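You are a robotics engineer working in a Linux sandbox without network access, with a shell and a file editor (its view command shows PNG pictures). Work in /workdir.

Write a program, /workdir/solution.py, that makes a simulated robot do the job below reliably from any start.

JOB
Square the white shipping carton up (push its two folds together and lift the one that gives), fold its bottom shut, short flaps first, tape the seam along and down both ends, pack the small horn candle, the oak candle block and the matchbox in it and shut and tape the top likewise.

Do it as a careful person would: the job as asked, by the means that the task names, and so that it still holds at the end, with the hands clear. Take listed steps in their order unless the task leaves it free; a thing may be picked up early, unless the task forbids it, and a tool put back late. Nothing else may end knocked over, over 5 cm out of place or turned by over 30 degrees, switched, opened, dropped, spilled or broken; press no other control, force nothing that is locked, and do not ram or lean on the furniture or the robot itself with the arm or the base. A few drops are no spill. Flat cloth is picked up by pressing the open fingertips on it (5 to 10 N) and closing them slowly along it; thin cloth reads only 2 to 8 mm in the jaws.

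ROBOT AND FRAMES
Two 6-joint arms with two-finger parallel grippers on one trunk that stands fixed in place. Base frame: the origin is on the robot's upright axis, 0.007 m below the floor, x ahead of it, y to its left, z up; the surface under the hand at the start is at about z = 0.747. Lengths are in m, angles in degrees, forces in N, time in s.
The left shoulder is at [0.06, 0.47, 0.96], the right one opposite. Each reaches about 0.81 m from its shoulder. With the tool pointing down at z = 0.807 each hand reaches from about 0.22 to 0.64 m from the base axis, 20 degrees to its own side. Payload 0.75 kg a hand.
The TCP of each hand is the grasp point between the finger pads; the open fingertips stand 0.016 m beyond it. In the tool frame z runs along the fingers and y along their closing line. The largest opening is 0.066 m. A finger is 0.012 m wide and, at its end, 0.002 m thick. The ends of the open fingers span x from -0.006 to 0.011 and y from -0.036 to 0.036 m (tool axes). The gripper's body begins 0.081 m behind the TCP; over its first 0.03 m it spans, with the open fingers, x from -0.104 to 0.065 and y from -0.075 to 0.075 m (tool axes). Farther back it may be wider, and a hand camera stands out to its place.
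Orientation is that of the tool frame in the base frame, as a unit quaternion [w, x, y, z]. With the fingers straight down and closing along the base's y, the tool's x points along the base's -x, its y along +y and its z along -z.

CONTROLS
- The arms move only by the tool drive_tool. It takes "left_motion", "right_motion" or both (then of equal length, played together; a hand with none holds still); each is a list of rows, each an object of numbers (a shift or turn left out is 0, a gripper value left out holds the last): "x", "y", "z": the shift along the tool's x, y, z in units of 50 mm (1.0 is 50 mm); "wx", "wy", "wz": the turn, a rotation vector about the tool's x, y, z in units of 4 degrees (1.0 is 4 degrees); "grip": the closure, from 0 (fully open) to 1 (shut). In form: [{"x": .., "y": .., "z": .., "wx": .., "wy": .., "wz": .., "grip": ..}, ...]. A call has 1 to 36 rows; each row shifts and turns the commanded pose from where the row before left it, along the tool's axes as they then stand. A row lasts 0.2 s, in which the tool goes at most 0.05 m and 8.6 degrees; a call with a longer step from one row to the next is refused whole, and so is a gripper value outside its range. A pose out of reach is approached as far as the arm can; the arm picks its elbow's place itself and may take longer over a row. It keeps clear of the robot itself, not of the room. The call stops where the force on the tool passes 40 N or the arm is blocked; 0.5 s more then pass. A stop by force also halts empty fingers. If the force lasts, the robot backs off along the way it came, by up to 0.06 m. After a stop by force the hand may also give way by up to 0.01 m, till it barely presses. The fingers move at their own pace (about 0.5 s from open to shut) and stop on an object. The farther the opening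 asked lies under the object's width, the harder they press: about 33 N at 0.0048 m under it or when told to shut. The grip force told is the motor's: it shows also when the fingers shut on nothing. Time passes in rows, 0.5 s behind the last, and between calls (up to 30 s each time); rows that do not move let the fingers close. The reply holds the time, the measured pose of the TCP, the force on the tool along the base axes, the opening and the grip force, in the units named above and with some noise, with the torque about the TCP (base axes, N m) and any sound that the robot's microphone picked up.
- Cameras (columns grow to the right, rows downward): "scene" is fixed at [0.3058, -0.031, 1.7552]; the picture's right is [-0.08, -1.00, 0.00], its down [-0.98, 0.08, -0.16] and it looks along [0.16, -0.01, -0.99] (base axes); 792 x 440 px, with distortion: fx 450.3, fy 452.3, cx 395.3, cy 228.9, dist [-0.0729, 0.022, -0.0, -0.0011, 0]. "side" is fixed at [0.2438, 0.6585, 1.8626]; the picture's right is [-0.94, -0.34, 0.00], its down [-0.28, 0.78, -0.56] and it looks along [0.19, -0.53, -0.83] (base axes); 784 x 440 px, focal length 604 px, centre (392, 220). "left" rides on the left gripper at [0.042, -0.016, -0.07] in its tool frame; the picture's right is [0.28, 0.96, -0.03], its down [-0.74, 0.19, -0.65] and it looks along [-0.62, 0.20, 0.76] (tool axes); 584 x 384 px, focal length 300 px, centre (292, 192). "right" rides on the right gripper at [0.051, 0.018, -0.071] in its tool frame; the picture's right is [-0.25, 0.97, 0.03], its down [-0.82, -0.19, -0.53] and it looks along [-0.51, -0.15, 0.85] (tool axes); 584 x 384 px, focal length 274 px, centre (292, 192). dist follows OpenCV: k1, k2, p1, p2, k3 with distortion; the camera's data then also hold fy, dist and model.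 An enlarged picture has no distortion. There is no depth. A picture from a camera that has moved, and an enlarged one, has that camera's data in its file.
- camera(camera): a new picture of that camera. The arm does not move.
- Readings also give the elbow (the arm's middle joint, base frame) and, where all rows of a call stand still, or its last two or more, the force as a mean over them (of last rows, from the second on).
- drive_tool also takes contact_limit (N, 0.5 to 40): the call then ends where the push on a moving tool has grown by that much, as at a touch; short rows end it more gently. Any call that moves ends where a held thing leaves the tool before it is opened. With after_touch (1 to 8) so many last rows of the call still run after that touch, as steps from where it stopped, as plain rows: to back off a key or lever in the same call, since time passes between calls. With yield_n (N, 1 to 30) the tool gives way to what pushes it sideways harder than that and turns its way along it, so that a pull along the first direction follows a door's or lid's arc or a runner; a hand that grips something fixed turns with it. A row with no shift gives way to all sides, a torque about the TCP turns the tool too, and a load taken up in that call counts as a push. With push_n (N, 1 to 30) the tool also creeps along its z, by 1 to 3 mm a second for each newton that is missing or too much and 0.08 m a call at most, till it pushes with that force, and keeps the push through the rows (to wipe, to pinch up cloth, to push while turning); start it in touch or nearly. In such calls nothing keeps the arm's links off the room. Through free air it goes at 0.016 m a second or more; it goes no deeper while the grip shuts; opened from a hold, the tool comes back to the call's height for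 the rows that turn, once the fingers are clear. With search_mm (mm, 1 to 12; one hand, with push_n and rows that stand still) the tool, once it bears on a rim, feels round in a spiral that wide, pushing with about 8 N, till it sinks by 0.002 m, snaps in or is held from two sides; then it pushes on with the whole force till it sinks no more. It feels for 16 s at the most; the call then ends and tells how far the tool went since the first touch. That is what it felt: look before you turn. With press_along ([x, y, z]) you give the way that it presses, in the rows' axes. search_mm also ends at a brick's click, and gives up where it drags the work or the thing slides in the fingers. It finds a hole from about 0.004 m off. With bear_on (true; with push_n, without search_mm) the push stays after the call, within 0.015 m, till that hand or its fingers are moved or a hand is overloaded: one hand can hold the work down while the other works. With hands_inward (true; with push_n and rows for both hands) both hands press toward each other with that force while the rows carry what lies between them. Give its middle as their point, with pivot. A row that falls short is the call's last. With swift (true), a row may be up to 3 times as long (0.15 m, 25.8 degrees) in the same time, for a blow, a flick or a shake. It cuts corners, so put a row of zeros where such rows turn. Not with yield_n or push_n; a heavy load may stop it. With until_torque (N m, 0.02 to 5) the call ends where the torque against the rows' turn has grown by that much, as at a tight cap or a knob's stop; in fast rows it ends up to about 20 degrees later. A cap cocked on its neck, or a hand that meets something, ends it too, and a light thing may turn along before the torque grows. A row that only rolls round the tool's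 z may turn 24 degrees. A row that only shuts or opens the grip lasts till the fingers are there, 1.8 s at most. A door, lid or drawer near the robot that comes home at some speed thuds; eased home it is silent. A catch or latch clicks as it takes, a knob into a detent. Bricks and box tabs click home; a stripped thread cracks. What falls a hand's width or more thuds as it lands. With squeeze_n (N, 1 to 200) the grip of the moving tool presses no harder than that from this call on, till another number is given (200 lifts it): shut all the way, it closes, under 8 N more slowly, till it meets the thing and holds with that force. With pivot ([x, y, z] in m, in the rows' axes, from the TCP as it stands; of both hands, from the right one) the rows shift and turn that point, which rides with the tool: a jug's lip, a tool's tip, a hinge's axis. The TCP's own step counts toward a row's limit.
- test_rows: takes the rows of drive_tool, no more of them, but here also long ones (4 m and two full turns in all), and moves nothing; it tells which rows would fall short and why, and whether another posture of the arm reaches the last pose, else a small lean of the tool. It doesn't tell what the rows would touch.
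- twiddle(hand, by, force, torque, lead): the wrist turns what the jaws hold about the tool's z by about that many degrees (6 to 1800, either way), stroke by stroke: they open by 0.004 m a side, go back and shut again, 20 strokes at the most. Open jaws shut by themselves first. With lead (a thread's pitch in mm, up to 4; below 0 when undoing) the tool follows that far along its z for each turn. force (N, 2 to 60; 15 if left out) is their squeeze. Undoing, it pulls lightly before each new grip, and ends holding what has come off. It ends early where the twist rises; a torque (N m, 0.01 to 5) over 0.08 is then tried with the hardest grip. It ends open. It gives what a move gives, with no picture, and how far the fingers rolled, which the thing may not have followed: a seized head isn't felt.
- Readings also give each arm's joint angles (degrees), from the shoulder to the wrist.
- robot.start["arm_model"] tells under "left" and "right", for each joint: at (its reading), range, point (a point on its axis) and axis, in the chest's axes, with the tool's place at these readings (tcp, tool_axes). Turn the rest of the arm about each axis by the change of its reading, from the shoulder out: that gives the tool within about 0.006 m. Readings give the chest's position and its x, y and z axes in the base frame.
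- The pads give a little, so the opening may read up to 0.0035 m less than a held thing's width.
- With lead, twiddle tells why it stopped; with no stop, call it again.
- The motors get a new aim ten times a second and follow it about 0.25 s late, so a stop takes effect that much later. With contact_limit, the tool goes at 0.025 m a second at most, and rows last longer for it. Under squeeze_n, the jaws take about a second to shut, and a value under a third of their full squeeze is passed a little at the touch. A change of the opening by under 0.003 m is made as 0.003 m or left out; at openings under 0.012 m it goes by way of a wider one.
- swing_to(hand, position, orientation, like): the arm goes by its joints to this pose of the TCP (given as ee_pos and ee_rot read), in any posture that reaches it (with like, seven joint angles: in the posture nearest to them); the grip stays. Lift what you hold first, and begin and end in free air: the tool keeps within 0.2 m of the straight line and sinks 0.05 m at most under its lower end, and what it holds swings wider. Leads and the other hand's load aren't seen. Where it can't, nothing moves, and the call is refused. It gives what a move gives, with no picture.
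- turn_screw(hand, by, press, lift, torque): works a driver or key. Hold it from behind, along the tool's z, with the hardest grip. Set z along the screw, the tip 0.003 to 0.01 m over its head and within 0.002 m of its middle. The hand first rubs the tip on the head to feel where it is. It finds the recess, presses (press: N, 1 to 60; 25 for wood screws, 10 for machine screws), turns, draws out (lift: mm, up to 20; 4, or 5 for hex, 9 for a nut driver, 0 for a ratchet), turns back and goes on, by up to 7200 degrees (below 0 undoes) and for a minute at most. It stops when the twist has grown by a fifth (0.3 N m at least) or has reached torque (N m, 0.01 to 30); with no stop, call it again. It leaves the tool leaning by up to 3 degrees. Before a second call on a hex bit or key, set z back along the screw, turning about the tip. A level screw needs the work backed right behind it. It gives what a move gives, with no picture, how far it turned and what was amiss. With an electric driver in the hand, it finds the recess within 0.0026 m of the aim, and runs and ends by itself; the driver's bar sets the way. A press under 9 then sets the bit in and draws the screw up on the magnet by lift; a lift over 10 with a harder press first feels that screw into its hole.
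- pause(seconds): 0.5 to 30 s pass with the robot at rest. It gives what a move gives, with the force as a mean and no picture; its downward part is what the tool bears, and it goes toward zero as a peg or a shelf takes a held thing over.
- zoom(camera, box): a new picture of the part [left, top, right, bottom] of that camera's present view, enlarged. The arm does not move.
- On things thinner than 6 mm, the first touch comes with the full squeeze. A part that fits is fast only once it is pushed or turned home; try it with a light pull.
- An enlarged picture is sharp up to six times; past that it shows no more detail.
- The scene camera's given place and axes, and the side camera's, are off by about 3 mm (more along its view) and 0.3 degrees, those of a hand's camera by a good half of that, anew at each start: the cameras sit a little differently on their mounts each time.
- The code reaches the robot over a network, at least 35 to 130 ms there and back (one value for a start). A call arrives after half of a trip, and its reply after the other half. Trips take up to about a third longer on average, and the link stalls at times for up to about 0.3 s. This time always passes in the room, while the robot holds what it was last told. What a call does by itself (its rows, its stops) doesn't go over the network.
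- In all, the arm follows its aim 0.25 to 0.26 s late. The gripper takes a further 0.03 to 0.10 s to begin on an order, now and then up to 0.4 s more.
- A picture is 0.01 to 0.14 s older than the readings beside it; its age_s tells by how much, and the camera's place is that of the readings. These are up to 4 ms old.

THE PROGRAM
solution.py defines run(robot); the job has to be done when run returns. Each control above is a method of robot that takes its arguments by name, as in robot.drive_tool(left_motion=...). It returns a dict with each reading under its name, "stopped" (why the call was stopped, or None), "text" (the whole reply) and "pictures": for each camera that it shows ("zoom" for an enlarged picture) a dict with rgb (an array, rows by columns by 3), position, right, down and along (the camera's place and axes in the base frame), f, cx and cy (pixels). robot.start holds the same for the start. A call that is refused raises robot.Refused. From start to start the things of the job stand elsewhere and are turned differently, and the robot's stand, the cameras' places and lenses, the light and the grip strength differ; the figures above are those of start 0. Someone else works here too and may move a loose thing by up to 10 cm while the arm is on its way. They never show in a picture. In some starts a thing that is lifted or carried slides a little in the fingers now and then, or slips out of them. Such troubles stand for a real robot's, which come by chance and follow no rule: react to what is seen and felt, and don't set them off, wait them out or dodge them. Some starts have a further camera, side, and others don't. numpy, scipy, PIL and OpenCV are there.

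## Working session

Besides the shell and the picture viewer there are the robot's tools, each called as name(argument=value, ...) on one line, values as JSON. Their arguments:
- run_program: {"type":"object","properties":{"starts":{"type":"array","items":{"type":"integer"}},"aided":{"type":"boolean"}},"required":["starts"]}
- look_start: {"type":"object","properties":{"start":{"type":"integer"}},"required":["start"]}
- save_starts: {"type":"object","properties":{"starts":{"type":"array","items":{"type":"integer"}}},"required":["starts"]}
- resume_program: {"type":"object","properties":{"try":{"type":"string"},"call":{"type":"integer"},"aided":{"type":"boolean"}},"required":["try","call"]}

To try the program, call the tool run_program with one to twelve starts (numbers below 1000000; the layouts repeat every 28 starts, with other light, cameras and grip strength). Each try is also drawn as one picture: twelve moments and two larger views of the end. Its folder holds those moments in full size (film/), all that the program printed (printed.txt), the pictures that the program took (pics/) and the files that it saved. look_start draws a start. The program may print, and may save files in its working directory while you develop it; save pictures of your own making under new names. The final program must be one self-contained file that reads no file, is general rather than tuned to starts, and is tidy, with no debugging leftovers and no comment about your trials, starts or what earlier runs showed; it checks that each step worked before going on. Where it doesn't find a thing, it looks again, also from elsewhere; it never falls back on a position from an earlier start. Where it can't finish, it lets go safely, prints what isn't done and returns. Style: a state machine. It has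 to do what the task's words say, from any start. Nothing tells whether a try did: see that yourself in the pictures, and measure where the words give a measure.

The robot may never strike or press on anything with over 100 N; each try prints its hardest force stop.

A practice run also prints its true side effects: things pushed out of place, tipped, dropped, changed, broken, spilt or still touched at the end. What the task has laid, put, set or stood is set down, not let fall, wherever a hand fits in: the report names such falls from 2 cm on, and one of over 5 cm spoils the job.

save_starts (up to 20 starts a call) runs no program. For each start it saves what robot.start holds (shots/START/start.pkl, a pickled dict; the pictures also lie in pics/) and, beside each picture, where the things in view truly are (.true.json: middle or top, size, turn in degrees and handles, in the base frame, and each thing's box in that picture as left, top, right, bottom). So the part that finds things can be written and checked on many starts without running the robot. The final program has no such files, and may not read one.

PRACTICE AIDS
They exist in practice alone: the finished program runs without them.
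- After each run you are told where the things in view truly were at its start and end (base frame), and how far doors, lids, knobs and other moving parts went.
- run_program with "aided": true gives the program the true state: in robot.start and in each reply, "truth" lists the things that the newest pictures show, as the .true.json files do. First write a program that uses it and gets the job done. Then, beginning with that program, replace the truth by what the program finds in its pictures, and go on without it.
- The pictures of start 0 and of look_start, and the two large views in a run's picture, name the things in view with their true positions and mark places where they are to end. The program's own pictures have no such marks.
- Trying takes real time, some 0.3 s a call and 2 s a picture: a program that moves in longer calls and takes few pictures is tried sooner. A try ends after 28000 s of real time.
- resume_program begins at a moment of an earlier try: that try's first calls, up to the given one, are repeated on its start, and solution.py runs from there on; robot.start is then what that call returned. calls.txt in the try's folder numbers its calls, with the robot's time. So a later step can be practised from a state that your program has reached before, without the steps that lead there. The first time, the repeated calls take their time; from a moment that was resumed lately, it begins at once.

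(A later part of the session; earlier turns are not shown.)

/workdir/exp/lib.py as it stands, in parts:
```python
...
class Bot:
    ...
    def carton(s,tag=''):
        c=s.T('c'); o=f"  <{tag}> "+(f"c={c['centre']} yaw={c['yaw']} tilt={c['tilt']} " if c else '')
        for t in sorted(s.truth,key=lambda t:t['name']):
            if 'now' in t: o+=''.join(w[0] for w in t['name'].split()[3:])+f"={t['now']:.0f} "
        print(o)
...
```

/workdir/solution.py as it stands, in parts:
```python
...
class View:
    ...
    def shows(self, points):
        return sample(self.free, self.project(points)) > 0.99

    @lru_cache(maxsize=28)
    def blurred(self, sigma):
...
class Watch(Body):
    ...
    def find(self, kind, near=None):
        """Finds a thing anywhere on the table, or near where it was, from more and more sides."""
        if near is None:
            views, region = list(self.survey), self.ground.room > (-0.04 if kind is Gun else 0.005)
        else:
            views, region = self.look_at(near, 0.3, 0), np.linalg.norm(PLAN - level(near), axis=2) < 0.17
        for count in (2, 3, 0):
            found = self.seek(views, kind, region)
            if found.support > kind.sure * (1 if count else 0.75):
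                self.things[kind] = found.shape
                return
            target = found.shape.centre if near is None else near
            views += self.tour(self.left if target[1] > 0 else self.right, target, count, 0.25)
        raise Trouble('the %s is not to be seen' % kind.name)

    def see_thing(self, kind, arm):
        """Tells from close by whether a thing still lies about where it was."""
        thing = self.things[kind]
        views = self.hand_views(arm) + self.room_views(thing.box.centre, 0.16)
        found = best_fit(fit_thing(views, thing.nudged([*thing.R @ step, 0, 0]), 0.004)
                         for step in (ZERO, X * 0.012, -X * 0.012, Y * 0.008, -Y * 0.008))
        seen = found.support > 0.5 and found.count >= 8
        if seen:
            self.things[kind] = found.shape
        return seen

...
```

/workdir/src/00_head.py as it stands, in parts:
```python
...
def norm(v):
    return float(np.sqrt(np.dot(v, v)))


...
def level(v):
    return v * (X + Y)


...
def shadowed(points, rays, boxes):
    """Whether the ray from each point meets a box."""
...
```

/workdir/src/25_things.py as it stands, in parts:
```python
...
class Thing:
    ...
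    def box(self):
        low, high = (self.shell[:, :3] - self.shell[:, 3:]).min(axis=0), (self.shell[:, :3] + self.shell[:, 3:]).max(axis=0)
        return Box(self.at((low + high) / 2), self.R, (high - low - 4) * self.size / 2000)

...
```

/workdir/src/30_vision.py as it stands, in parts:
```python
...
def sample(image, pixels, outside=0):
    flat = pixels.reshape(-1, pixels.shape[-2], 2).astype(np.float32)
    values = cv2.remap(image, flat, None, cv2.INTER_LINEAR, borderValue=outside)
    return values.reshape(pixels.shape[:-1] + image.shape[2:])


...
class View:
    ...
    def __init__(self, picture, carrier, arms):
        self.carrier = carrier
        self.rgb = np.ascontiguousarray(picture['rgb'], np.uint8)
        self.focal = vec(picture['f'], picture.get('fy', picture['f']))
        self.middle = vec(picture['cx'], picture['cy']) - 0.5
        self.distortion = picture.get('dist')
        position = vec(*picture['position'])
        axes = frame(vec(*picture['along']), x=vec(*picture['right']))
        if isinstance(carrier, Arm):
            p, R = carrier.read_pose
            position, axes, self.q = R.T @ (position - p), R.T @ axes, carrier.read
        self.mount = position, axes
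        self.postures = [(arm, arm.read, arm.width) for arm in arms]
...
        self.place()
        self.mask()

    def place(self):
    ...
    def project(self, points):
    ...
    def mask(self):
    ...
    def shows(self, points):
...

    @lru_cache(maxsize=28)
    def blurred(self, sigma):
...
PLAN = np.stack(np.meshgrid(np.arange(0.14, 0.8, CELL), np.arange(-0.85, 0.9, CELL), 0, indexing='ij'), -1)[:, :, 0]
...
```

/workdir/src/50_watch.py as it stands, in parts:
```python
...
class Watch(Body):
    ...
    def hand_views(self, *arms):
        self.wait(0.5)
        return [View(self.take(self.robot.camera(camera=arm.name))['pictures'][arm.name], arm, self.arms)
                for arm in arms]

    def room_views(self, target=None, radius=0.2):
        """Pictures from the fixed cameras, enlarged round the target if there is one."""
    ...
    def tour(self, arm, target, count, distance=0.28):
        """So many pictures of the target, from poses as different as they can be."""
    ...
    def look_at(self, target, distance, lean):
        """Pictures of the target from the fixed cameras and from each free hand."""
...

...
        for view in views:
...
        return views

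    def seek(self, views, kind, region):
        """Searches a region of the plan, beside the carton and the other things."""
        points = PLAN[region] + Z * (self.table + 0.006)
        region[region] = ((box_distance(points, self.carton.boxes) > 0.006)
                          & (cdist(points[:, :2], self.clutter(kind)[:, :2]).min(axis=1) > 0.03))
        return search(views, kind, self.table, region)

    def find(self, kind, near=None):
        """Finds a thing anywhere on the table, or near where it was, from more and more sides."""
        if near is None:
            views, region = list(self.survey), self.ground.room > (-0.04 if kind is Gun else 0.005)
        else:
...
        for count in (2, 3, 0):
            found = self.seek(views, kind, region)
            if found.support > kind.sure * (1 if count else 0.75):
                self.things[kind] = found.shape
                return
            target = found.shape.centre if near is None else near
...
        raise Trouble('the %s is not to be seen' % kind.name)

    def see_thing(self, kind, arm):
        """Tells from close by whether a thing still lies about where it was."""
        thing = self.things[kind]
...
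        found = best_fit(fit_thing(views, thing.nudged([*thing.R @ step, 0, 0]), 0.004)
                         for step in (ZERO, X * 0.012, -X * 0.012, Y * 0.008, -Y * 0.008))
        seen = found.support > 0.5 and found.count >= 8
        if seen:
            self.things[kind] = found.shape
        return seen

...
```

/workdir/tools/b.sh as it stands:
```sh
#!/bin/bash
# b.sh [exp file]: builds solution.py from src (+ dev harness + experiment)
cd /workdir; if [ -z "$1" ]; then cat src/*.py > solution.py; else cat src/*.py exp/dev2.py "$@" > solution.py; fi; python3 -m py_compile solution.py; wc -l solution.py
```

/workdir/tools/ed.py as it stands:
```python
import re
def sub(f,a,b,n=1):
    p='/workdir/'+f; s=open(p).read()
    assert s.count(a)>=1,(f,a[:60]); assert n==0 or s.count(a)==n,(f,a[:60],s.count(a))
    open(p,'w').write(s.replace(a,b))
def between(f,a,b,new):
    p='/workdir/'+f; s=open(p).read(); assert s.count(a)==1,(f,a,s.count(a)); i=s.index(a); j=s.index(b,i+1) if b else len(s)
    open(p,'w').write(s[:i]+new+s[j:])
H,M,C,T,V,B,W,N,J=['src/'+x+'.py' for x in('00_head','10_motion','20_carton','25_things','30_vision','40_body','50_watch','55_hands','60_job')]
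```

```bash
cd /workdir && cat > /tmp/e.py <<'EOF'
exec(open('/workdir/tools/ed.py').read())
sub(V,"""        self.place()
        self.mask()
""","""        self.screens = []   # boxes that hide what lies behind them
        self.place()
        self.mask()
""")
sub(V,"""        return sample(self.free, self.project(points)) > 0.99

""","""        shown = sample(self.free, self.project(points)) > 0.99
        if self.screens:
            points = points.reshape(-1, 3)
            shown &= ~shadowed(points, self.eye - points, self.screens).reshape(shown.shape)
        return shown

""")
sub(W,'''    def seek(self, views, kind, region):''','''    def past_carton(self, views):
        """The views, told that the carton hides what lies behind it."""
        for view in views:
            view.screens = self.carton.boxes
        return views

    def seek(self, views, kind, region):''')
sub(W,"""            views, region = self.look_at(near, 0.3, 0), np.linalg.norm(PLAN - level(near), axis=2) < 0.17
""","""            views = self.past_carton(self.look_at(near, 0.3, 0))
            region = np.linalg.norm(PLAN - level(near), axis=2) < 0.17
""")
sub(W,"views += self.tour(self.left if target[1] > 0 else self.right, target, count, 0.25)","views += self.past_carton(self.tour(self.left if target[1] > 0 else self.right, target, count, 0.25))")
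sub(W,"views = self.hand_views(arm) + self.room_views(thing.box.centre, 0.16)","views = self.hand_views(arm) + self.past_carton(self.room_views(thing.box.centre, 0.16))")
EOF
python3 /tmp/e.py; echo "View.screens=[]" >> exp/dev2.py; cat src/20_carton.py; cat exp/dev2.py; cat tools/smoke.py
```

```text
# ---------------------------------------------------------------- the carton

LENGTH, WIDTH, HALF_WALL, FLAP, BOARD = 0.22, 0.15, 0.0505, 0.076, 0.004
FLAT_CORNER, FLAT_HEIGHT = 2.0, 0.0066   # the flat carton gapes a little; the height of its middle
TAPE_WIDTH = 0.048
BOTTOM, TOP = 0, 1
LONG, SHORT = (0, 2), (1, 3)


def strokes_round(corners, counts):
    """Cuts the sides of a polygon into so many strokes each, of five points each."""
    corners = np.array(corners, float)
    sides = zip(corners, np.roll(corners, -1, axis=0), counts)
    return np.vstack([a + (b - a) * ((np.arange(5 * n) + 0.7) / (5 * n + 0.4)).reshape(n, 5, 1) for a, b, n in sides])


def panel_strokes():
    """Strokes round both faces of the twelve panels, anticlockwise and in half sizes, and their panels."""
    strokes = [strokes_round([(-s, s, -1), (-s, s, 1), (s, s, 1), (s, s, -1)], [3, 8 if panel % 2 == 0 else 6] * 2)
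               for panel in range(12) for s in (1, -1)]
    return np.vstack(strokes), np.repeat(np.arange(24) // 2, [len(s) for s in strokes])


PANEL_STROKES, PANEL_OF = panel_strokes()


class Flap(namedtuple('Flap', 'hinge out axis angle half')):
    """A flap: the middle of its crease, its wall's outward normal, the way it points when unfolded."""

    @property
    def crease(self):
        """The axis about which it folds inward."""
        return cross(self.out, self.axis)

    def along(self, angle=None):
        angle = self.angle if angle is None else angle
        return self.axis * cos(angle) - self.out * sin(angle)

    def normal(self, angle=None):
        return cross(self.along(angle), self.crease)

    def point(self, radius, angle=None):
        return self.hinge + self.along(angle) * radius


class Carton:
    """The tube of four walls with its eight flaps.

    Its x runs along the long walls and its z toward the bottom flaps; `corner` is the
    angle between its walls.
    """

    ink = vec(0.5, -0.4, -0.8)

    def __init__(self, centre, R, corner, folds=None):
        self.centre, self.R, self.corner = centre, R, corner
        self.folds = np.zeros((2, 4)) if folds is None else np.array(folds, float)

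    @staticmethod
    def lying(centre, yaw, corner):
        return Carton(centre, frame(cross(heading(yaw), Z), y=Z), corner)

    def moved(self, Q, pivot, step=ZERO):
        return Carton(pivot + Q @ (self.centre - pivot) + step, Q @ self.R, self.corner, self.folds)

    def nudged(self, x):
        """Shifted by x[:3], turned by x[3:6], opened by x[6] and with its flaps folded on by the rest."""
        rise = self.R[2] @ (heading(self.corner + x[6]) - heading(self.corner)) * WIDTH / 2
        return Carton(self.centre + x[:3] + Z * rise, exp_rot(np.radians(x[3:6])) @ self.R,
                      self.corner + x[6], self.folds + x[7:].reshape(2, 4))

    def resting(self, table):
        """Set level on the table."""
        up = max(np.vstack([self.R.T, -self.R.T]), key=lambda axis: axis[2])
        tilt = cross(up, Z)
        carton = self.moved(exp_rot(tilt / np.sinc(np.arcsin(norm(tilt)) / np.pi)), self.centre)
        lowest = min(box.centre[2] - np.abs(box.R[2]) @ box.half for box in carton.boxes)
        return carton.moved(np.eye(3), ZERO, Z * (table - lowest))

    def opened(self, corner):
        return Carton(self.centre, self.R, corner, self.folds)

    def folded(self, walls, angles):
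        """With the upper flaps of these walls at other angles."""
        carton = self.opened(self.corner)
        carton.folds[self.upper, list(walls)] = angles
        return carton

    def stood(self, x, y, yaw):
        """Slid to that place and turned the shorter way till it runs along that yaw."""
        return self.moved(turn(Z, wrap(yaw - bearing(self.R[:, 0]), 180)), self.centre, level(vec(x, y, 0) - self.centre))

    def tumbled(self):
        """The shapes in which it may come to rest after a mishap."""
        if self.folds.max() > 60:
            return [self.moved(turn(self.R[:, 0], roll), self.centre) for roll in (180, 90, 270)]
        return ([Carton(self.centre, np.eye(3), corner) for corner in (26, 90, 60, 125, 154)]
                + [Carton.lying(self.centre, 0, corner) for corner in (26, FLAT_CORNER, 14, 60, 90)])

    def lengthwise(self, direction):
        """Its long axis, by the end that points more in that direction."""
        return unit(level(self.R[:, 0])) * np.sign(self.R[:, 0] @ direction)

    def corners(self):
        long = self.R[:, 0] * LENGTH / 2
        short = self.R @ heading(self.corner) * WIDTH / 2
        return self.centre + np.array([-long - short, long - short, long + short, short - long])

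    @property
    def upper(self):
        return BOTTOM if self.R[2, 2] > 0 else TOP

    @property
    def shut(self):
        return self.folds[self.upper].min() > 80

    def flap(self, wall, end=None):
        end = self.upper if end is None else end
        a, b = self.corners()[[wall, (wall + 1) % 4]]
        out = cross(unit(b - a), self.R[:, 2])
        axis = self.R[:, 2] * (1 if end == BOTTOM else -1)
        hinge = (a + b + out * BOARD) / 2 + axis * (HALF_WALL - BOARD * (wall in SHORT))
        return Flap(hinge, out, axis, self.folds[end, wall], norm(b - a) / 2 - 0.003)

    def facing(self, direction, walls, end=None):
        return max((self.flap(wall, end) for wall in walls), key=lambda flap: flap.out @ direction)

    @property
    def lid(self):
        """The middle of its upper side when that is shut."""
        return self.centre + self.flap(0).axis * (HALF_WALL + BOARD / 2)

    @cached_property
    def boxes(self):
        """The walls, the bottom flaps and the top flaps."""
        walls, flaps = [], []
        for end, wall in itertools.product((BOTTOM, TOP), range(4)):
            f = self.flap(wall, end)
            flaps.append(Box(f.point(FLAP / 2), np.column_stack([f.crease, f.normal(), f.along()]),
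                             vec(f.half, BOARD / 2, FLAP / 2)))
            if end == BOTTOM:
                height = (f.hinge - self.centre) @ f.axis
                walls.append(Box(f.hinge - f.axis * height, np.column_stack([f.crease, f.out, f.axis]),
                                 vec(f.half + 0.003, BOARD / 2, height)))
        return walls + flaps

    @cached_property
    def faces(self):
        """The strokes round the panels' broad faces, and those faces' normals."""
        centres, axes, halves = (np.array(part)[PANEL_OF] for part in zip(*self.boxes))
        strokes = centres[:, None] + np.einsum('gij,gkj->gki', axes, PANEL_STROKES * halves[:, None])
        return strokes, axes[:, :, 1] * PANEL_STROKES[:, 0, 1:2]

    def outline(self, eye):
        return self.faces[0]

    def visible(self, strokes, eye):
        middles = strokes.mean(axis=1)
        rays = (eye - middles) / np.linalg.norm(eye - middles, axis=1)[:, None]
        height = PANEL_STROKES[:, :, 2].mean(axis=1)
        on_wall = PANEL_OF < 4
        end = np.where(on_wall, height < 0, PANEL_OF // 4 - 1)
        unbent = (np.where(on_wall, np.abs(height), -height) > 0.999) & (np.abs(self.folds[end, PANEL_OF % 4]) < 35)
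        covered = (np.where(on_wall, np.abs(height), height) > 0.999) & (self.folds.min(axis=1)[end] > 80)
        seen = (np.sum(self.faces[1] * rays, axis=1) > 0.15) & ~unbent & ~covered
        seen[seen] = ~shadowed(middles[seen] + self.faces[1][seen] * 0.0005, rays[seen], self.boxes)
        return seen

import pickle, json, builtins, glob, copy, time, os, io, traceback
from scipy.optimize import least_squares
np.set_printoptions(precision=4, suppress=True, linewidth=220)
def log(*a):
    with open('log.txt','a') as f: builtins.print(*a,file=f)
class _P(pickle.Pickler):
    def persistent_id(s,o):
        if isinstance(o,type) and globals().get(o.__name__) is o: return o.__name__
        if isinstance(o,Rec): return 'ROBOT'
class _U(pickle.Unpickler):
    def persistent_load(s,n): return globals().get(n)
def dump(o,name):
    with open(name,'ab') as f: _P(f).dump(o)
def loadall(name):
    o=[]
    with open(name,'rb') as f:
        while 1:
            try: o.append(_U(f).load())
            except EOFError: return o
def unpack(r):
    return dict(r,pictures={n:dict(p,rgb=cv2.imdecode(p['rgb'],1)) for n,p in r['pictures'].items()})
class Rec:
    """records every call; keeps the newest truth"""
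    def __init__(s,robot):
        s.robot=robot; s.start=robot.start; s.Refused=robot.Refused; s.truth={}; s.clock=0; s.n=0; s.note('start',{},robot.start)
    def note(s,name,kw,r):
        s.clock=r.get('clock',s.clock)
        for t in r.get('truth') or []: s.truth[t['name'].replace('white shipping carton','').strip() or 'c']=dict(t,at=s.n)
        if name in('drive_tool','swing_to'): s.moved=s.n
        if r.get('stopped') and 'contact_limit' not in kw: log('STOPPED',s.n,s.clock,r['stopped'][:130])
        ex=[l for l in r['text'].split('\n') if l.strip() and not l.startswith(('left_','right_','chest','clock','stop','taken')) and 'joints allow' not in l and 'cx and cy' not in l]
        if ex and name!='start': log('  !',s.n,' | '.join(ex)[:200])
        if not isinstance(s.robot,Replay):
            dump((name,{k:v for k,v in kw.items() if 'motion' not in k},dict(r,pictures={n:dict(p,rgb=cv2.imencode('.png',np.asarray(p['rgb']),[16,1])[1]) for n,p in (r.get('pictures') or {}).items()})),'rec.pkl')
    def __getattr__(s,name):
        if name=='moved': return 0
        if name.startswith('__'): raise AttributeError(name)
        def call(**kw):
            r=getattr(s.robot,name)(**kw); s.n+=1; s.note(name,kw,r); return r
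        return call
class Replay:
    replay=True
    class Refused(Exception): pass
    def __init__(s,folder,at=1): s.L=loadall(folder+'/rec.pkl'); s.start=unpack(s.L[0][2]); s.i=at
    def __getattr__(s,name):
        def call(**kw):
            n,_,r=s.L[s.i]; assert n==name,(s.i,n,name); s.i+=1; return unpack(r)
        return call
WN=['front','right','back','left']
def truecarton(rec,guess):
    T={n:t for n,t in rec.truth.items() if t['at']>rec.moved}
    names=['c','right wall','back wall','left wall']+[f'{w} {e} flap' for e in('bottom','top') for w in WN]
    if sum(n in T for n in names)<3: return None
    folds=guess.folds.copy(); th=guess.corner
    for i,n in enumerate(names):
        if n in T and i>3: folds.flat[i-4]=T[n]['now']
        elif n in T and i: th=180-T[n]['now'] if i==2 else T[n]['now']
    mk=lambda x: Carton(guess.centre+x[:3],exp_rot(x[3:])@guess.R,th,folds)
    def res(x):
        C=mk(x); B=C.boxes; return np.concatenate([B[i].centre-T[n]['centre'] for i,n in enumerate(names) if n in T]+[C.flap((i-4)%4,(i-4)//4).hinge-T[n]['pivot'] for i,n in enumerate(names) if n in T and i>3]+[x[3:]*1e-4])
    return mk(least_squares(res,np.zeros(6)).x)
def cs(C): return f"{(C.centre*1e3).round().astype(int)} y{bearing(C.R[:,0]):.0f} th{C.corner:.0f} {C.folds.round().astype(int).ravel()}"

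def _gs(s): return dict(s.__dict__,rgb=cv2.imencode('.png',s.rgb,[16,1])[1],free=cv2.imencode('.png',s.free.astype(np.uint8))[1])
def _ss(s,d):
    s.__dict__.update(d); s.rgb=cv2.imdecode(s.rgb,1); s.free=cv2.imdecode(s.free,0).astype(np.float32)
View.__getstate__=_gs; View.__setstate__=_ss
TN={Horn:'small horn candle',Block:'oak candle block',Matchbox:'matchbox',Gun:'red tape gun'}
def truething(kind,t):
    G=vec(*t['centre']); y=t['yaw']
    if kind is Horn: k=t['size'][2]/.125; return Horn(G+(heading(y)*-.019+heading(y-90)*.020-Z*.014)*k,turn(Z,y-90),k)
    if kind is Gun: return Gun(G-heading(y)*.042+heading(y-90)*.017-Z*.029,turn(Z,y))
    return kind(G-Z*t['size'][2]/2,turn(Z,y),t['size'][1]*1e3/kind.breadth)
def tdiff(a,t,off=ZERO): return f"{((a.centre-t.centre-off)@t.R*1e3).round(1)} y{wrap(bearing(a.R[:,0])-bearing(t.R[:,0]),a.symmetry):.1f} k{a.size/t.size:.3f}"
View.screens=[]
"""runs the built solution.py on an ideal kinematic robot, perception stubbed"""
import sys,os,pickle,shutil,glob,numpy as np
n=int(sys.argv[1]); D=f'/tmp/smoke_start{n}'; shutil.rmtree(D,ignore_errors=True); os.makedirs(D); os.chdir(D)
S={}; exec(compile(open('/workdir/solution.py').read(),'/workdir/solution.py','exec'),S)
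if 'truething' not in S: exec(open('/workdir/exp/dev2.py').read(),S)
globals().update({k:v for k,v in S.items() if not k.startswith('__')})
LAY=pickle.load(open('/workdir/shots/lay.pkl','rb')); T=dict(pickle.load(open('/workdir/shots/more.pkl','rb')).get(n,{}),**{t['name']:t for t in LAY[n]['things']}); O,u,_=LAY[n]['flat']
class Fake:
    class Refused(Exception): pass
    def __init__(s):
        s.start=pickle.load(open(f'/workdir/shots/{n}/start.pkl','rb')); s.r=dict(s.start); s.A={h:Arm(h) for h in('left','right')}
        for a in s.A.values(): a.take(s.start); a.lean=np.eye(3); a.cmd=a.chain(a.read)[:2]
    def go(s,h,p,R,near=None):
        a=s.A[h]; a.cmd=p,R; q=a.solve(Way(p,R),a.read if near is None else near)
        if q is not None: a.read=q+a.give(q,ZERO,TIP)
        p,R=a.chain(a.read)[:2]; s.r.update({h+'_ee_pos':list(p),h+'_ee_rot':list(np.roll(Rotation.from_matrix(R).as_quat(),1)),h+'_joint angles':list(np.insert(np.degrees(a.read),2,0))})
    def out(s,t,pics={}): s.r['clock']=round(s.r['clock']+t,1); return dict(s.r,stopped=None,text='',pictures=pics)
    def drive_tool(s,left_motion=(),right_motion=(),**o):
        assert set(o)<={'squeeze_n','contact_limit'}
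        for h,rows in(('left',left_motion),('right',right_motion)):
            for r in rows:
                p,R=s.A[h].cmd; s.go(h,p+R@vec(r['x'],r['y'],r['z'])*.05,R@exp_rot(np.radians(4*vec(r['wx'],r['wy'],r['wz']))))
                if 'grip' in r:
                    f=sys._getframe(); k=None
                    while f: k=f.f_locals['kind'] if f.f_code.co_name=='pick' else k; f=f.f_back
                    g=getattr(JOB[0],h).grip; s.r[h+'_width']=max((1-r['grip'])*OPEN,g.width if g else k.breadth/1e3 if k else .003)
        return s.out(.5+.2*max(len(left_motion),len(right_motion)))
    def swing_to(s,hand,position,orientation,like): s.go(hand,vec(*position),Rotation.from_quat(np.roll(orientation,-1)).as_matrix()); return s.out(1)
    def pause(s,seconds): assert .5<=seconds<=30; return s.out(seconds)
    def camera(s,camera): return s.out(0,{camera:s.start['pictures'][camera]})
    def zoom(s,camera,box): return s.out(0,{'zoom':s.start['pictures'][camera]})
JOB=[]; i0=Job.__init__; Job.__init__=lambda s,r:(JOB.append(s),i0(s,r))[1]
S['fit']=lambda v,b,sg,sp: Fit(b(np.zeros(len(sg))),.9,300,np.zeros(len(sg)))
S['find_flat']=lambda v,t: [Carton.lying(O+u*.185+Z*FLAT_HEIGHT,bearing(u),FLAT_CORNER)]
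def srch(v,k,t,reg,*a):
    if k in JOB[0].things: return k(PLAN[reg].mean(0)+Z*t,np.eye(3))
    return truething(k,T[TN[k]])
S['search']=lambda *a: Fit(srch(*a),.9,50,None)
class G:
    def __init__(s,*a): s.heaps=np.zeros((0,4)); s.plain=(PLAN[...,1]>.5)&(PLAN[...,0]<.65); s.room=np.minimum(.2-PLAN[...,1],PLAN[...,0]-.2)
    def margin(s,p): return .2-p[:,1]
    def add(s,t): pass
S['Ground']=S['G']=G
if os.path.exists('/workdir/tools/smoke_more.py'): exec(open('/workdir/tools/smoke_more.py').read())
S['run'](Fake())
if os.path.exists('log.txt'): L=open('log.txt').read().split('\n'); print(len(L),'lines'); print('\n'.join([l for l in L[:-6] if 'TROUBLE' in l]+L[-6:]))
```

```bash
cd /workdir && grep -c past_carton src/50_watch.py && tail -2 exp/dev2.py && tools/b.sh exp/j1.py && python3 tools/smoke.py 3 && tools/b.sh && python3 tools/smoke.py 3; mkdir -p exp/bak059 && cp src/* exp/bak059/
```

```text
4
def tdiff(a,t,off=ZERO): return f"{((a.centre-t.centre-off)@t.R*1e3).round(1)} y{wrap(bearing(a.R[:,0])-bearing(t.R[:,0]),a.symmetry):.1f} k{a.size/t.size:.3f}"
View.screens=[]
2472 solution.py
The carton is packed, shut and taped.
52 lines
663 t956  gun seen [0 0 0] roller [0 0 0] None
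720 t1094  see [405 -85 798] y-40 th88 [90 90 90 90 90 90 90 90] 0.90/300 
723 t1098  TAPED
723 t1098 finish
725 t1104 END

2299 solution.py
The carton is packed, shut and taped.
```

run_program(starts=[170,171,172,173,185,193])

```text
start 170: the program ran to its end; ended at 1037 s after 651 calls; force stops 1, the hardest at 40 N; side effects: none; picture: runs/059_start170/film.png
truly, at the start (base frame, m): white shipping carton middle [0.461, 0.027, 0.739], turned -88.0 degrees; small horn candle middle [0.392, 0.221, 0.75], turned 119.0 degrees; white shipping carton inside top [0.417, 0.026, 0.815], turned -88.0 degrees; oak candle block middle [0.59, 0.253, 0.756], turned 78.0 degrees; matchbox middle [0.576, 0.166, 0.747], turned 165.0 degrees; white shipping carton back bottom flap middle [0.377, -0.126, 0.748], turned to 0.0 degrees (shut 90.0, open 0.0); white shipping carton front bottom flap middle [0.372, 0.024, 0.739], turned to 0.0 degrees (shut 90.0, open 0.0); white shipping carton left bottom flap middle [0.375, 0.059, 0.745], turned to 0.0 degrees (shut 90.0, open 0.0); folded blue t-shirt middle [0.436, 0.414, 0.768], turned -83.0 degrees; white shipping carton back wall middle [0.466, -0.123, 0.748], turned to 178.0 degrees (shut 90.0, open 0.0); folded blue t-shirt middle [0.446, 0.419, 0.747], turned -86.0 degrees; white shipping carton left wall middle [0.46, 0.062, 0.745], turned to 2.0 degrees (shut 90.0, open 0.0); white shipping carton left top flap middle [0.545, 0.065, 0.745], turned to 0.0 degrees (shut 90.0, open 0.0); white shipping carton back top flap middle [0.554, -0.12, 0.748], turned to 0.0 degrees (shut 90.0, open 0.0); white shipping carton front top flap middle [0.55, 0.03, 0.739], turned to 0.0 degrees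 (shut 90.0, open 0.0); white shipping carton right top flap middle [0.552, -0.155, 0.741], turned to -0.0 degrees (shut 90.0, open 0.0)
truly, at the end (base frame, m): white shipping carton middle [0.482, 0.005, 0.789], turned -45.0 degrees; small horn candle middle [0.399, -0.05, 0.755], turned 45.0 degrees; white shipping carton inside top [0.428, -0.05, 0.745], turned -45.0 degrees; oak candle block middle [0.436, -0.006, 0.763], turned 38.0 degrees; matchbox middle [0.503, -0.065, 0.755], turned 140.0 degrees; folded blue t-shirt middle [0.436, 0.414, 0.768], turned -83.0 degrees; folded blue t-shirt middle [0.446, 0.419, 0.747], turned -86.0 degrees; red tape gun middle [0.508, -0.299, 0.766], turned -9.0 degrees; white shipping carton back top flap middle [0.383, -0.104, 0.878], turned to 10.8 degrees (shut 90.0, open 0.0); white shipping carton right top flap middle [0.481, -0.105, 0.836], turned to 90.3 degrees (shut 90.0, open 0.0); white shipping carton right wall middle [0.509, -0.131, 0.789], turned to 87.4 degrees (shut 90.0, open 0.0); white shipping carton back wall middle [0.378, -0.109, 0.789], turned to 92.6 degrees (shut 90.0, open 0.0); blue t-shirt middle [0.713, 0.432, 0.769], its own corners (two of the hem, then the upper outer ends) [[0.791, 0.445, 0.738], [0.72, 0.429, 0.738], [0.654, 0.525, 0.738], [0.775, 0.362, 0.738]], the middle of its top edge [0.627, 0.446, 0.742], 20% lying open; white shipping carton right bottom flap middle [0.481, -0.105, 0.742], turned to 89.8 degrees (shut 90.0, open 0.0); white shipping carton front top flap middle [0.485, 0.008, 0.878], turned to -6.9 degrees (shut 90.0, open 0.0); white shipping carton back bottom flap middle [0.405, -0.082, 0.739], turned to 90.1 degrees (shut 90.0, open 0.0)
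truly, parts that move: white shipping carton back bottom flap turns from 90 (shut) to 0 (open) degrees: 0 at the start, -7.3 to 90.3 on the way, 90.1 at the end; white shipping carton front bottom flap turns from 90 (shut) to 0 (open) degrees: 0 at the start, -1.1 to 90.3 on the way, 90.1 at the end; white shipping carton left bottom flap turns from 90 (shut) to 0 (open) degrees: 0 at the start, -1.1 to 148.5 on the way, 89.7 at the end; white shipping carton back wall turns from 90 (shut) to 0 (open) degrees: 178 at the start, 45 to 178 on the way, 92.6 at the end; white shipping carton left wall turns from 90 (shut) to 0 (open) degrees: 2 at the start, 2 to 135 on the way, 87.4 at the end; white shipping carton left top flap turns from 90 (shut) to 0 (open) degrees: 0 at the start, -42.7 to 133 on the way, 80.3 at the end; white shipping carton back top flap turns from 90 (shut) to 0 (open) degrees: 0 at the start, -40.7 to 30.7 on the way, 10.8 at the end; white shipping carton front top flap turns from 90 (shut) to 0 (open) degrees: 0 at the start, -39 to 15.9 on the way, -6.9 at the end
fold_long: stopped in row 18 (right hand): the force on the tool passed its limit at 40 N (the readings are from after the stop); the commanded pose is now the measured one
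fold_long: the flap is not in the jaws
fold_long: the flap is not in the jaws
fold_long: the flap is not in the jaws
Not done: shutting and taping the top

start 171: the program ran to its end; ended at 1198 s after 696 calls; force stops 0; side effects: none; picture: runs/059_start171/film.png
truly, at the start (base frame, m): white shipping carton middle [0.401, -0.091, 0.747], turned -67.0 degrees; small horn candle middle [0.372, 0.076, 0.759], turned 115.0 degrees; white shipping carton inside top [0.36, -0.109, 0.824], turned -67.0 degrees; oak candle block middle [0.522, 0.054, 0.764], turned -68.0 degrees; matchbox middle [0.597, -0.052, 0.757], turned 46.0 degrees; white shipping carton back bottom flap middle [0.377, -0.264, 0.757], turned to 0.0 degrees (shut 90.0, open 0.0); white shipping carton back wall middle [0.459, -0.23, 0.757], turned to 178.0 degrees (shut 90.0, open 0.0); white shipping carton back top flap middle [0.541, -0.196, 0.757], turned to 0.0 degrees (shut 90.0, open 0.0); white shipping carton front bottom flap middle [0.319, -0.126, 0.747], turned to 0.0 degrees (shut 90.0, open 0.0); white shipping carton left bottom flap middle [0.309, -0.092, 0.754], turned to 0.0 degrees (shut 90.0, open 0.0); white shipping carton left wall middle [0.388, -0.059, 0.754], turned to 2.0 degrees (shut 90.0, open 0.0); white shipping carton front top flap middle [0.483, -0.057, 0.747], turned to 0.0 degrees (shut 90.0, open 0.0); white shipping carton left top flap middle [0.466, -0.026, 0.754], turned to 0.0 degrees (shut 90.0, open 0.0); red tape gun middle [0.557, -0.511, 0.775], turned -22.0 degrees; folded blue t-shirt middle [0.405, 0.274, 0.777], turned -85.0 degrees; folded blue t-shirt middle [0.414, 0.279, 0.756], turned -88.0 degrees
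truly, at the end (base frame, m): white shipping carton middle [0.453, -0.026, 0.798], turned -40.0 degrees; small horn candle middle [0.374, -0.088, 0.764], turned 49.0 degrees; white shipping carton inside top [0.404, -0.085, 0.753], turned -40.0 degrees; oak candle block middle [0.417, -0.052, 0.769], turned -129.0 degrees; matchbox middle [0.475, -0.092, 0.764], turned -37.0 degrees; folded blue t-shirt middle [0.405, 0.274, 0.777], turned -85.0 degrees; folded blue t-shirt middle [0.414, 0.279, 0.756], turned -88.0 degrees; white shipping carton right top flap middle [0.462, -0.136, 0.843], turned to 92.1 degrees (shut 90.0, open 0.0); red tape gun middle [0.562, -0.511, 0.775], turned -21.0 degrees; white shipping carton back top flap middle [0.384, -0.119, 0.849], turned to 90.3 degrees (shut 90.0, open 0.0); white shipping carton back wall middle [0.36, -0.148, 0.798], turned to 92.6 degrees (shut 90.0, open 0.0); white shipping carton right wall middle [0.492, -0.159, 0.798], turned to 87.4 degrees (shut 90.0, open 0.0); blue t-shirt middle [0.682, 0.283, 0.777], its own corners (two of the hem, then the upper outer ends) [[0.76, 0.293, 0.747], [0.689, 0.28, 0.747], [0.626, 0.378, 0.747], [0.741, 0.21, 0.747]], the middle of its top edge [0.597, 0.3, 0.751], 20% lying open; white shipping carton front top flap middle [0.429, -0.056, 0.849], turned to 90.3 degrees (shut 90.0, open 0.0); white shipping carton back bottom flap middle [0.384, -0.119, 0.747], turned to 90.0 degrees (shut 90.0, open 0.0); white shipping carton left top flap middle [0.351, -0.039, 0.844], turned to 91.1 degrees (shut 90.0, open 0.0)
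truly, parts that move: white shipping carton back bottom flap turns from 90 (shut) to 0 (open) degrees: 0 at the start, -7.5 to 90.3 on the way, 90 at the end; white shipping carton back wall turns from 90 (shut) to 0 (open) degrees: 178 at the start, 45 to 178 on the way, 92.6 at the end; white shipping carton back top flap turns from 90 (shut) to 0 (open) degrees: 0 at the start, -41.1 to 90.4 on the way, 90.3 at the end; white shipping carton front bottom flap turns from 90 (shut) to 0 (open) degrees: 0 at the start, -2.9 to 90.3 on the way, 90 at the end; white shipping carton left bottom flap turns from 90 (shut) to 0 (open) degrees: 0 at the start, -2.6 to 149 on the way, 89.7 at the end; white shipping carton left wall turns from 90 (shut) to 0 (open) degrees: 2 at the start, 2 to 135 on the way, 87.4 at the end; white shipping carton front top flap turns from 90 (shut) to 0 (open) degrees: 0 at the start, -40 to 90.4 on the way, 90.3 at the end; white shipping carton left top flap turns from 90 (shut) to 0 (open) degrees: 0 at the start, -42.6 to 148.5 on the way, 91.1 at the end
The carton is packed, shut and taped.

start 172: the program ran to its end; ended at 1260 s after 757 calls; force stops 0; side effects: none; picture: runs/059_start172/film.png
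truly, at the start (base frame, m): white shipping carton middle [0.362, -0.171, 0.747], turned -96.0 degrees; small horn candle middle [0.371, 0.019, 0.759], turned 79.0 degrees; white shipping carton inside top [0.318, -0.166, 0.823], turned -96.0 degrees; oak candle block middle [0.515, 0.002, 0.763], turned 52.0 degrees; matchbox middle [0.603, -0.111, 0.755], turned -165.0 degrees; folded blue t-shirt middle [0.428, 0.202, 0.776], turned -92.0 degrees; white shipping carton left wall middle [0.366, -0.136, 0.753], turned to 2.0 degrees (shut 90.0, open 0.0); white shipping carton left bottom flap middle [0.281, -0.127, 0.753], turned to 0.0 degrees (shut 90.0, open 0.0); folded blue t-shirt middle [0.438, 0.205, 0.755], turned -94.0 degrees; white shipping carton left top flap middle [0.45, -0.145, 0.753], turned to 0.0 degrees (shut 90.0, open 0.0); white shipping carton back top flap middle [0.435, -0.329, 0.756], turned to 0.0 degrees (shut 90.0, open 0.0); red tape gun middle [0.424, -0.555, 0.774], turned -23.0 degrees; white shipping carton front bottom flap middle [0.274, -0.162, 0.747], turned to 0.0 degrees (shut 90.0, open 0.0); white shipping carton back wall middle [0.347, -0.32, 0.756], turned to 178.0 degrees (shut 90.0, open 0.0); white shipping carton front top flap middle [0.451, -0.18, 0.747], turned to 0.0 degrees (shut 90.0, open 0.0); white shipping carton back bottom flap middle [0.258, -0.311, 0.756], turned to 0.0 degrees (shut 90.0, open 0.0)
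truly, at the end (base frame, m): white shipping carton middle [0.456, -0.027, 0.797], turned -40.0 degrees; small horn candle middle [0.375, -0.084, 0.764], turned 47.0 degrees; white shipping carton inside top [0.407, -0.085, 0.753], turned -40.0 degrees; oak candle block middle [0.422, -0.043, 0.768], turned -47.0 degrees; matchbox middle [0.484, -0.098, 0.763], turned 140.0 degrees; red tape gun middle [0.428, -0.555, 0.774], turned -24.0 degrees; folded blue t-shirt middle [0.43, 0.205, 0.776], turned -92.0 degrees; white shipping carton right top flap middle [0.464, -0.136, 0.844], turned to 90.4 degrees (shut 90.0, open 0.0); folded blue t-shirt middle [0.438, 0.205, 0.755], turned -94.0 degrees; white shipping carton back top flap middle [0.386, -0.119, 0.848], turned to 90.3 degrees (shut 90.0, open 0.0); white shipping carton back wall middle [0.362, -0.148, 0.797], turned to 92.6 degrees (shut 90.0, open 0.0); white shipping carton right wall middle [0.494, -0.16, 0.797], turned to 87.4 degrees (shut 90.0, open 0.0); white shipping carton front top flap middle [0.432, -0.056, 0.848], turned to 90.3 degrees (shut 90.0, open 0.0); white shipping carton back bottom flap middle [0.386, -0.119, 0.747], turned to 90.0 degrees (shut 90.0, open 0.0); white shipping carton left top flap middle [0.354, -0.038, 0.844], turned to 90.5 degrees (shut 90.0, open 0.0); white shipping carton front bottom flap middle [0.432, -0.056, 0.747], turned to 90.0 degrees (shut 90.0, open 0.0)
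truly, parts that move: white shipping carton left wall turns from 90 (shut) to 0 (open) degrees: 2 at the start, 2 to 135 on the way, 87.4 at the end; white shipping carton left bottom flap turns from 90 (shut) to 0 (open) degrees: 0 at the start, -5.6 to 148.8 on the way, 89.7 at the end; white shipping carton left top flap turns from 90 (shut) to 0 (open) degrees: 0 at the start, -43.5 to 147.9 on the way, 90.5 at the end; white shipping carton back top flap turns from 90 (shut) to 0 (open) degrees: 0 at the start, -42.8 to 90.4 on the way, 90.3 at the end; white shipping carton front bottom flap turns from 90 (shut) to 0 (open) degrees: 0 at the start, -4.9 to 90.3 on the way, 90 at the end; white shipping carton back wall turns from 90 (shut) to 0 (open) degrees: 178 at the start, 45 to 178 on the way, 92.6 at the end; white shipping carton front top flap turns from 90 (shut) to 0 (open) degrees: 0 at the start, -41.3 to 90.3 on the way, 90.3 at the end; white shipping carton back bottom flap turns from 90 (shut) to 0 (open) degrees: 0 at the start, -7.4 to 90.3 on the way, 90 at the end
turn_over: the flap is not in the jaws
The carton is packed, shut and taped.

start 173: the program ran to its end; ended at 479 s after 261 calls; force stops 0; side effects: none; picture: runs/059_start173/film.png
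truly, at the start (base frame, m): white shipping carton middle [0.432, -0.222, 0.74], turned -107.0 degrees; small horn candle middle [0.349, 0.006, 0.752], turned 110.0 degrees; white shipping carton inside top [0.389, -0.209, 0.817], turned -107.0 degrees; oak candle block middle [0.508, -0.013, 0.757], turned 51.0 degrees; matchbox middle [0.592, -0.078, 0.75], turned 90.0 degrees; white shipping carton back wall middle [0.387, -0.365, 0.749], turned to 178.0 degrees (shut 90.0, open 0.0); folded blue t-shirt middle [0.424, 0.188, 0.769], turned -95.0 degrees; white shipping carton back bottom flap middle [0.302, -0.338, 0.749], turned to 0.0 degrees (shut 90.0, open 0.0); white shipping carton back top flap middle [0.471, -0.392, 0.749], turned to 0.0 degrees (shut 90.0, open 0.0); white shipping carton left bottom flap middle [0.361, -0.163, 0.746], turned to 0.0 degrees (shut 90.0, open 0.0); folded blue t-shirt middle [0.434, 0.191, 0.748], turned -97.0 degrees; white shipping carton front bottom flap middle [0.347, -0.195, 0.74], turned to 0.0 degrees (shut 90.0, open 0.0); white shipping carton left wall middle [0.442, -0.189, 0.746], turned to 2.0 degrees (shut 90.0, open 0.0); white shipping carton front top flap middle [0.517, -0.249, 0.74], turned to 0.0 degrees (shut 90.0, open 0.0); white shipping carton left top flap middle [0.523, -0.214, 0.746], turned to 0.0 degrees (shut 90.0, open 0.0); red tape gun middle [0.42, -0.58, 0.767], turned -36.0 degrees
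truly, at the end (base frame, m): white shipping carton middle [0.44, -0.098, 0.74], turned -87.0 degrees; small horn candle middle [0.457, 0.577, 0.752], turned 88.0 degrees; white shipping carton inside top [0.396, -0.101, 0.817], turned -87.0 degrees; oak candle block middle [0.474, 0.43, 0.757], turned 115.0 degrees; matchbox middle [0.494, 0.684, 0.75], turned 0.0 degrees; white shipping carton back bottom flap middle [0.358, -0.234, 0.816], turned to 0.0 degrees (shut 90.0, open 0.0); white shipping carton back wall middle [0.447, -0.229, 0.816], turned to 151.2 degrees (shut 90.0, open 0.0); white shipping carton right bottom flap middle [0.364, -0.279, 0.776], turned to -0.0 degrees (shut 90.0, open 0.0); white shipping carton right wall middle [0.449, -0.275, 0.776], turned to 28.8 degrees (shut 90.0, open 0.0); white shipping carton back top flap middle [0.536, -0.225, 0.816], turned to 0.5 degrees (shut 90.0, open 0.0); white shipping carton right top flap middle [0.534, -0.27, 0.776], turned to -0.1 degrees (shut 90.0, open 0.0); red tape gun middle [0.42, -0.58, 0.767], turned -36.0 degrees; folded blue t-shirt middle [0.424, 0.188, 0.769], turned -95.0 degrees; folded blue t-shirt middle [0.434, 0.191, 0.748], turned -97.0 degrees; carton leaflet middle [0.726, -0.339, 0.871], turned -98.0 degrees; white shipping carton front bottom flap middle [0.352, -0.103, 0.74], turned to 0.2 degrees (shut 90.0, open 0.0)
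truly, parts that move: white shipping carton back wall turns from 90 (shut) to 0 (open) degrees: 178 at the start, 108.6 to 178 on the way, 151.2 at the end; white shipping carton back bottom flap turns from 90 (shut) to 0 (open) degrees: 0 at the start, 0 to 0 on the way, 0 at the end; white shipping carton back top flap turns from 90 (shut) to 0 (open) degrees: 0 at the start, 0 to 0.5 on the way, 0.5 at the end; white shipping carton left bottom flap turns from 90 (shut) to 0 (open) degrees: 0 at the start, 0 to 0.4 on the way, 0.4 at the end; white shipping carton front bottom flap turns from 90 (shut) to 0 (open) degrees: 0 at the start, 0 to 0.2 on the way, 0.2 at the end; white shipping carton left wall turns from 90 (shut) to 0 (open) degrees: 2 at the start, 2 to 71.4 on the way, 28.8 at the end; white shipping carton front top flap turns from 90 (shut) to 0 (open) degrees: 0 at the start, 0 to 0 on the way, 0 at the end; white shipping carton left top flap turns from 90 (shut) to 0 (open) degrees: 0 at the start, 0 to 0 on the way, 0 at the end
Not done: shutting and taping the bottom, packing the horn candle, packing the candle block, packing the matchbox, shutting and taping the top

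start 185: the program ran to its end; ended at 413 s after 253 calls; force stops 0; side effects: none; picture: runs/059_start185/film.png
truly, at the start (base frame, m): white shipping carton middle [0.393, -0.178, 0.741], turned 7.0 degrees; small horn candle middle [0.458, 0.003, 0.753], turned 132.0 degrees; white shipping carton inside top [0.398, -0.223, 0.818], turned 7.0 degrees; oak candle block middle [0.392, 0.144, 0.757], turned -20.0 degrees; matchbox middle [0.588, 0.098, 0.751], turned 36.0 degrees; red tape gun middle [0.465, -0.411, 0.768], turned -7.0 degrees; white shipping carton left top flap middle [0.348, -0.098, 0.748], turned to 0.0 degrees (shut 90.0, open 0.0); white shipping carton front top flap middle [0.382, -0.09, 0.741], turned to -0.0 degrees (shut 90.0, open 0.0); white shipping carton back bottom flap middle [0.553, -0.248, 0.75], turned to 0.0 degrees (shut 90.0, open 0.0); white shipping carton front bottom flap middle [0.404, -0.266, 0.741], turned to -0.0 degrees (shut 90.0, open 0.0); white shipping carton left bottom flap middle [0.368, -0.267, 0.748], turned to 0.0 degrees (shut 90.0, open 0.0); white shipping carton back top flap middle [0.531, -0.072, 0.75], turned to 0.0 degrees (shut 90.0, open 0.0); white shipping carton back wall middle [0.542, -0.16, 0.75], turned to 178.0 degrees (shut 90.0, open 0.0); white shipping carton left wall middle [0.358, -0.183, 0.748], turned to 2.0 degrees (shut 90.0, open 0.0); folded blue t-shirt middle [0.452, 0.291, 0.771], turned -92.0 degrees; white shipping carton right top flap middle [0.566, -0.071, 0.744], turned to -0.0 degrees (shut 90.0, open 0.0)
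truly, at the end (base frame, m): white shipping carton middle [0.466, -0.027, 0.741], turned -87.0 degrees; small horn candle middle [0.461, 0.586, 0.753], turned 77.0 degrees; white shipping carton inside top [0.421, -0.03, 0.818], turned -87.0 degrees; oak candle block middle [0.496, 0.682, 0.757], turned -90.0 degrees; matchbox middle [0.626, 0.515, 0.751], turned 8.0 degrees; red tape gun middle [0.465, -0.412, 0.768], turned -8.0 degrees; folded blue t-shirt middle [0.452, 0.291, 0.771], turned -92.0 degrees; folded blue t-shirt middle [0.462, 0.295, 0.749], turned -95.0 degrees; white shipping carton right wall middle [0.477, -0.212, 0.744], turned to 2.0 degrees (shut 90.0, open 0.0); white shipping carton back bottom flap middle [0.386, -0.182, 0.75], turned to 0.4 degrees (shut 90.0, open 0.0); white shipping carton back wall middle [0.475, -0.177, 0.75], turned to 178.0 degrees (shut 90.0, open 0.0); white shipping carton right top flap middle [0.561, -0.207, 0.744], turned to -0.0 degrees (shut 90.0, open 0.0); white shipping carton back top flap middle [0.563, -0.171, 0.75], turned to 0.4 degrees (shut 90.0, open 0.0); blue t-shirt middle [0.728, 0.264, 0.771], its own corners (two of the hem, then the upper outer ends) [[0.807, 0.263, 0.741], [0.734, 0.259, 0.741], [0.685, 0.365, 0.74], [0.777, 0.183, 0.74]], the middle of its top edge [0.646, 0.292, 0.744], 20% lying open
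truly, parts that move: white shipping carton left top flap turns from 90 (shut) to 0 (open) degrees: 0 at the start, 0 to 0.5 on the way, 0.3 at the end; white shipping carton front top flap turns from 90 (shut) to 0 (open) degrees: -0 at the start, -0 to 0.2 on the way, 0 at the end; white shipping carton back bottom flap turns from 90 (shut) to 0 (open) degrees: 0 at the start, 0 to 0.5 on the way, 0.4 at the end; white shipping carton front bottom flap turns from 90 (shut) to 0 (open) degrees: -0 at the start, -0 to 0.1 on the way, 0 at the end; white shipping carton left bottom flap turns from 90 (shut) to 0 (open) degrees: 0 at the start, 0 to 0.3 on the way, 0.3 at the end; white shipping carton back top flap turns from 90 (shut) to 0 (open) degrees: 0 at the start, 0 to 0.5 on the way, 0.4 at the end; white shipping carton back wall turns from 90 (shut) to 0 (open) degrees: 178 at the start, 165.6 to 178 on the way, 178 at the end; white shipping carton left wall turns from 90 (shut) to 0 (open) degrees: 2 at the start, 2 to 14.4 on the way, 2 at the end
Not done: shutting and taping the bottom, packing the horn candle, packing the candle block, packing the matchbox, shutting and taping the top

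start 193: the program ran to its end; ended at 1303 s after 735 calls; force stops 0; side effects: none; picture: runs/059_start193/film.png
truly, at the start (base frame, m): white shipping carton middle [0.455, -0.055, 0.741], turned -80.0 degrees; small horn candle middle [0.368, 0.165, 0.752], turned 113.0 degrees; white shipping carton inside top [0.411, -0.063, 0.818], turned -80.0 degrees; oak candle block middle [0.626, 0.224, 0.758], turned 49.0 degrees; matchbox middle [0.522, 0.116, 0.751], turned 35.0 degrees; white shipping carton left bottom flap middle [0.365, -0.035, 0.748], turned to 0.0 degrees (shut 90.0, open 0.0); white shipping carton front bottom flap middle [0.368, -0.071, 0.741], turned to 0.0 degrees (shut 90.0, open 0.0); white shipping carton back bottom flap middle [0.395, -0.218, 0.75], turned to 0.0 degrees (shut 90.0, open 0.0); white shipping carton left wall middle [0.449, -0.02, 0.748], turned to 2.0 degrees (shut 90.0, open 0.0); white shipping carton right bottom flap middle [0.405, -0.252, 0.744], turned to -0.0 degrees (shut 90.0, open 0.0); white shipping carton back wall middle [0.482, -0.202, 0.75], turned to 178.0 degrees (shut 90.0, open 0.0); folded blue t-shirt middle [0.424, 0.389, 0.771], turned -86.0 degrees; white shipping carton right wall middle [0.489, -0.237, 0.744], turned to 2.0 degrees (shut 90.0, open 0.0); white shipping carton left top flap middle [0.533, -0.005, 0.748], turned to 0.0 degrees (shut 90.0, open 0.0); folded blue t-shirt middle [0.434, 0.394, 0.749], turned -88.0 degrees; white shipping carton front top flap middle [0.543, -0.039, 0.741], turned to 0.0 degrees (shut 90.0, open 0.0)
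truly, at the end (base frame, m): white shipping carton middle [0.452, -0.03, 0.792], turned -41.0 degrees; small horn candle middle [0.369, -0.085, 0.758], turned 50.0 degrees; white shipping carton inside top [0.402, -0.088, 0.747], turned -41.0 degrees; oak candle block middle [0.416, -0.056, 0.763], turned 51.0 degrees; matchbox middle [0.472, -0.095, 0.758], turned -37.0 degrees; folded blue t-shirt middle [0.424, 0.389, 0.771], turned -86.0 degrees; folded blue t-shirt middle [0.434, 0.394, 0.749], turned -88.0 degrees; red tape gun middle [0.499, -0.397, 0.768], turned 18.0 degrees; white shipping carton right top flap middle [0.459, -0.139, 0.838], turned to 90.3 degrees (shut 90.0, open 0.0); white shipping carton back top flap middle [0.381, -0.121, 0.842], turned to 90.3 degrees (shut 90.0, open 0.0); white shipping carton back wall middle [0.356, -0.15, 0.792], turned to 92.6 degrees (shut 90.0, open 0.0); white shipping carton right wall middle [0.489, -0.163, 0.792], turned to 87.4 degrees (shut 90.0, open 0.0); blue t-shirt middle [0.701, 0.394, 0.771], its own corners (two of the hem, then the upper outer ends) [[0.78, 0.403, 0.741], [0.708, 0.391, 0.741], [0.647, 0.49, 0.741], [0.76, 0.32, 0.741]], the middle of its top edge [0.616, 0.412, 0.744], 20% lying open; white shipping carton front top flap middle [0.427, -0.059, 0.842], turned to 90.3 degrees (shut 90.0, open 0.0); white shipping carton back bottom flap middle [0.381, -0.121, 0.741], turned to 90.0 degrees (shut 90.0, open 0.0); white shipping carton left top flap middle [0.349, -0.041, 0.838], turned to 90.4 degrees (shut 90.0, open 0.0)
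truly, parts that move: white shipping carton left bottom flap turns from 90 (shut) to 0 (open) degrees: 0 at the start, -0.4 to 148.8 on the way, 89.7 at the end; white shipping carton front bottom flap turns from 90 (shut) to 0 (open) degrees: 0 at the start, -0.5 to 90.3 on the way, 90 at the end; white shipping carton back bottom flap turns from 90 (shut) to 0 (open) degrees: 0 at the start, -6.8 to 90.3 on the way, 90 at the end; white shipping carton left wall turns from 90 (shut) to 0 (open) degrees: 2 at the start, 2 to 135 on the way, 87.4 at the end; white shipping carton right bottom flap turns from 90 (shut) to 0 (open) degrees: -0 at the start, -1 to 148.4 on the way, 89.7 at the end; white shipping carton back wall turns from 90 (shut) to 0 (open) degrees: 178 at the start, 45 to 178 on the way, 92.6 at the end; white shipping carton right wall turns from 90 (shut) to 0 (open) degrees: 2 at the start, 2 to 135 on the way, 87.4 at the end; white shipping carton left top flap turns from 90 (shut) to 0 (open) degrees: 0 at the start, -44.1 to 148.4 on the way, 90.4 at the end
The carton is packed, shut and taped.
```

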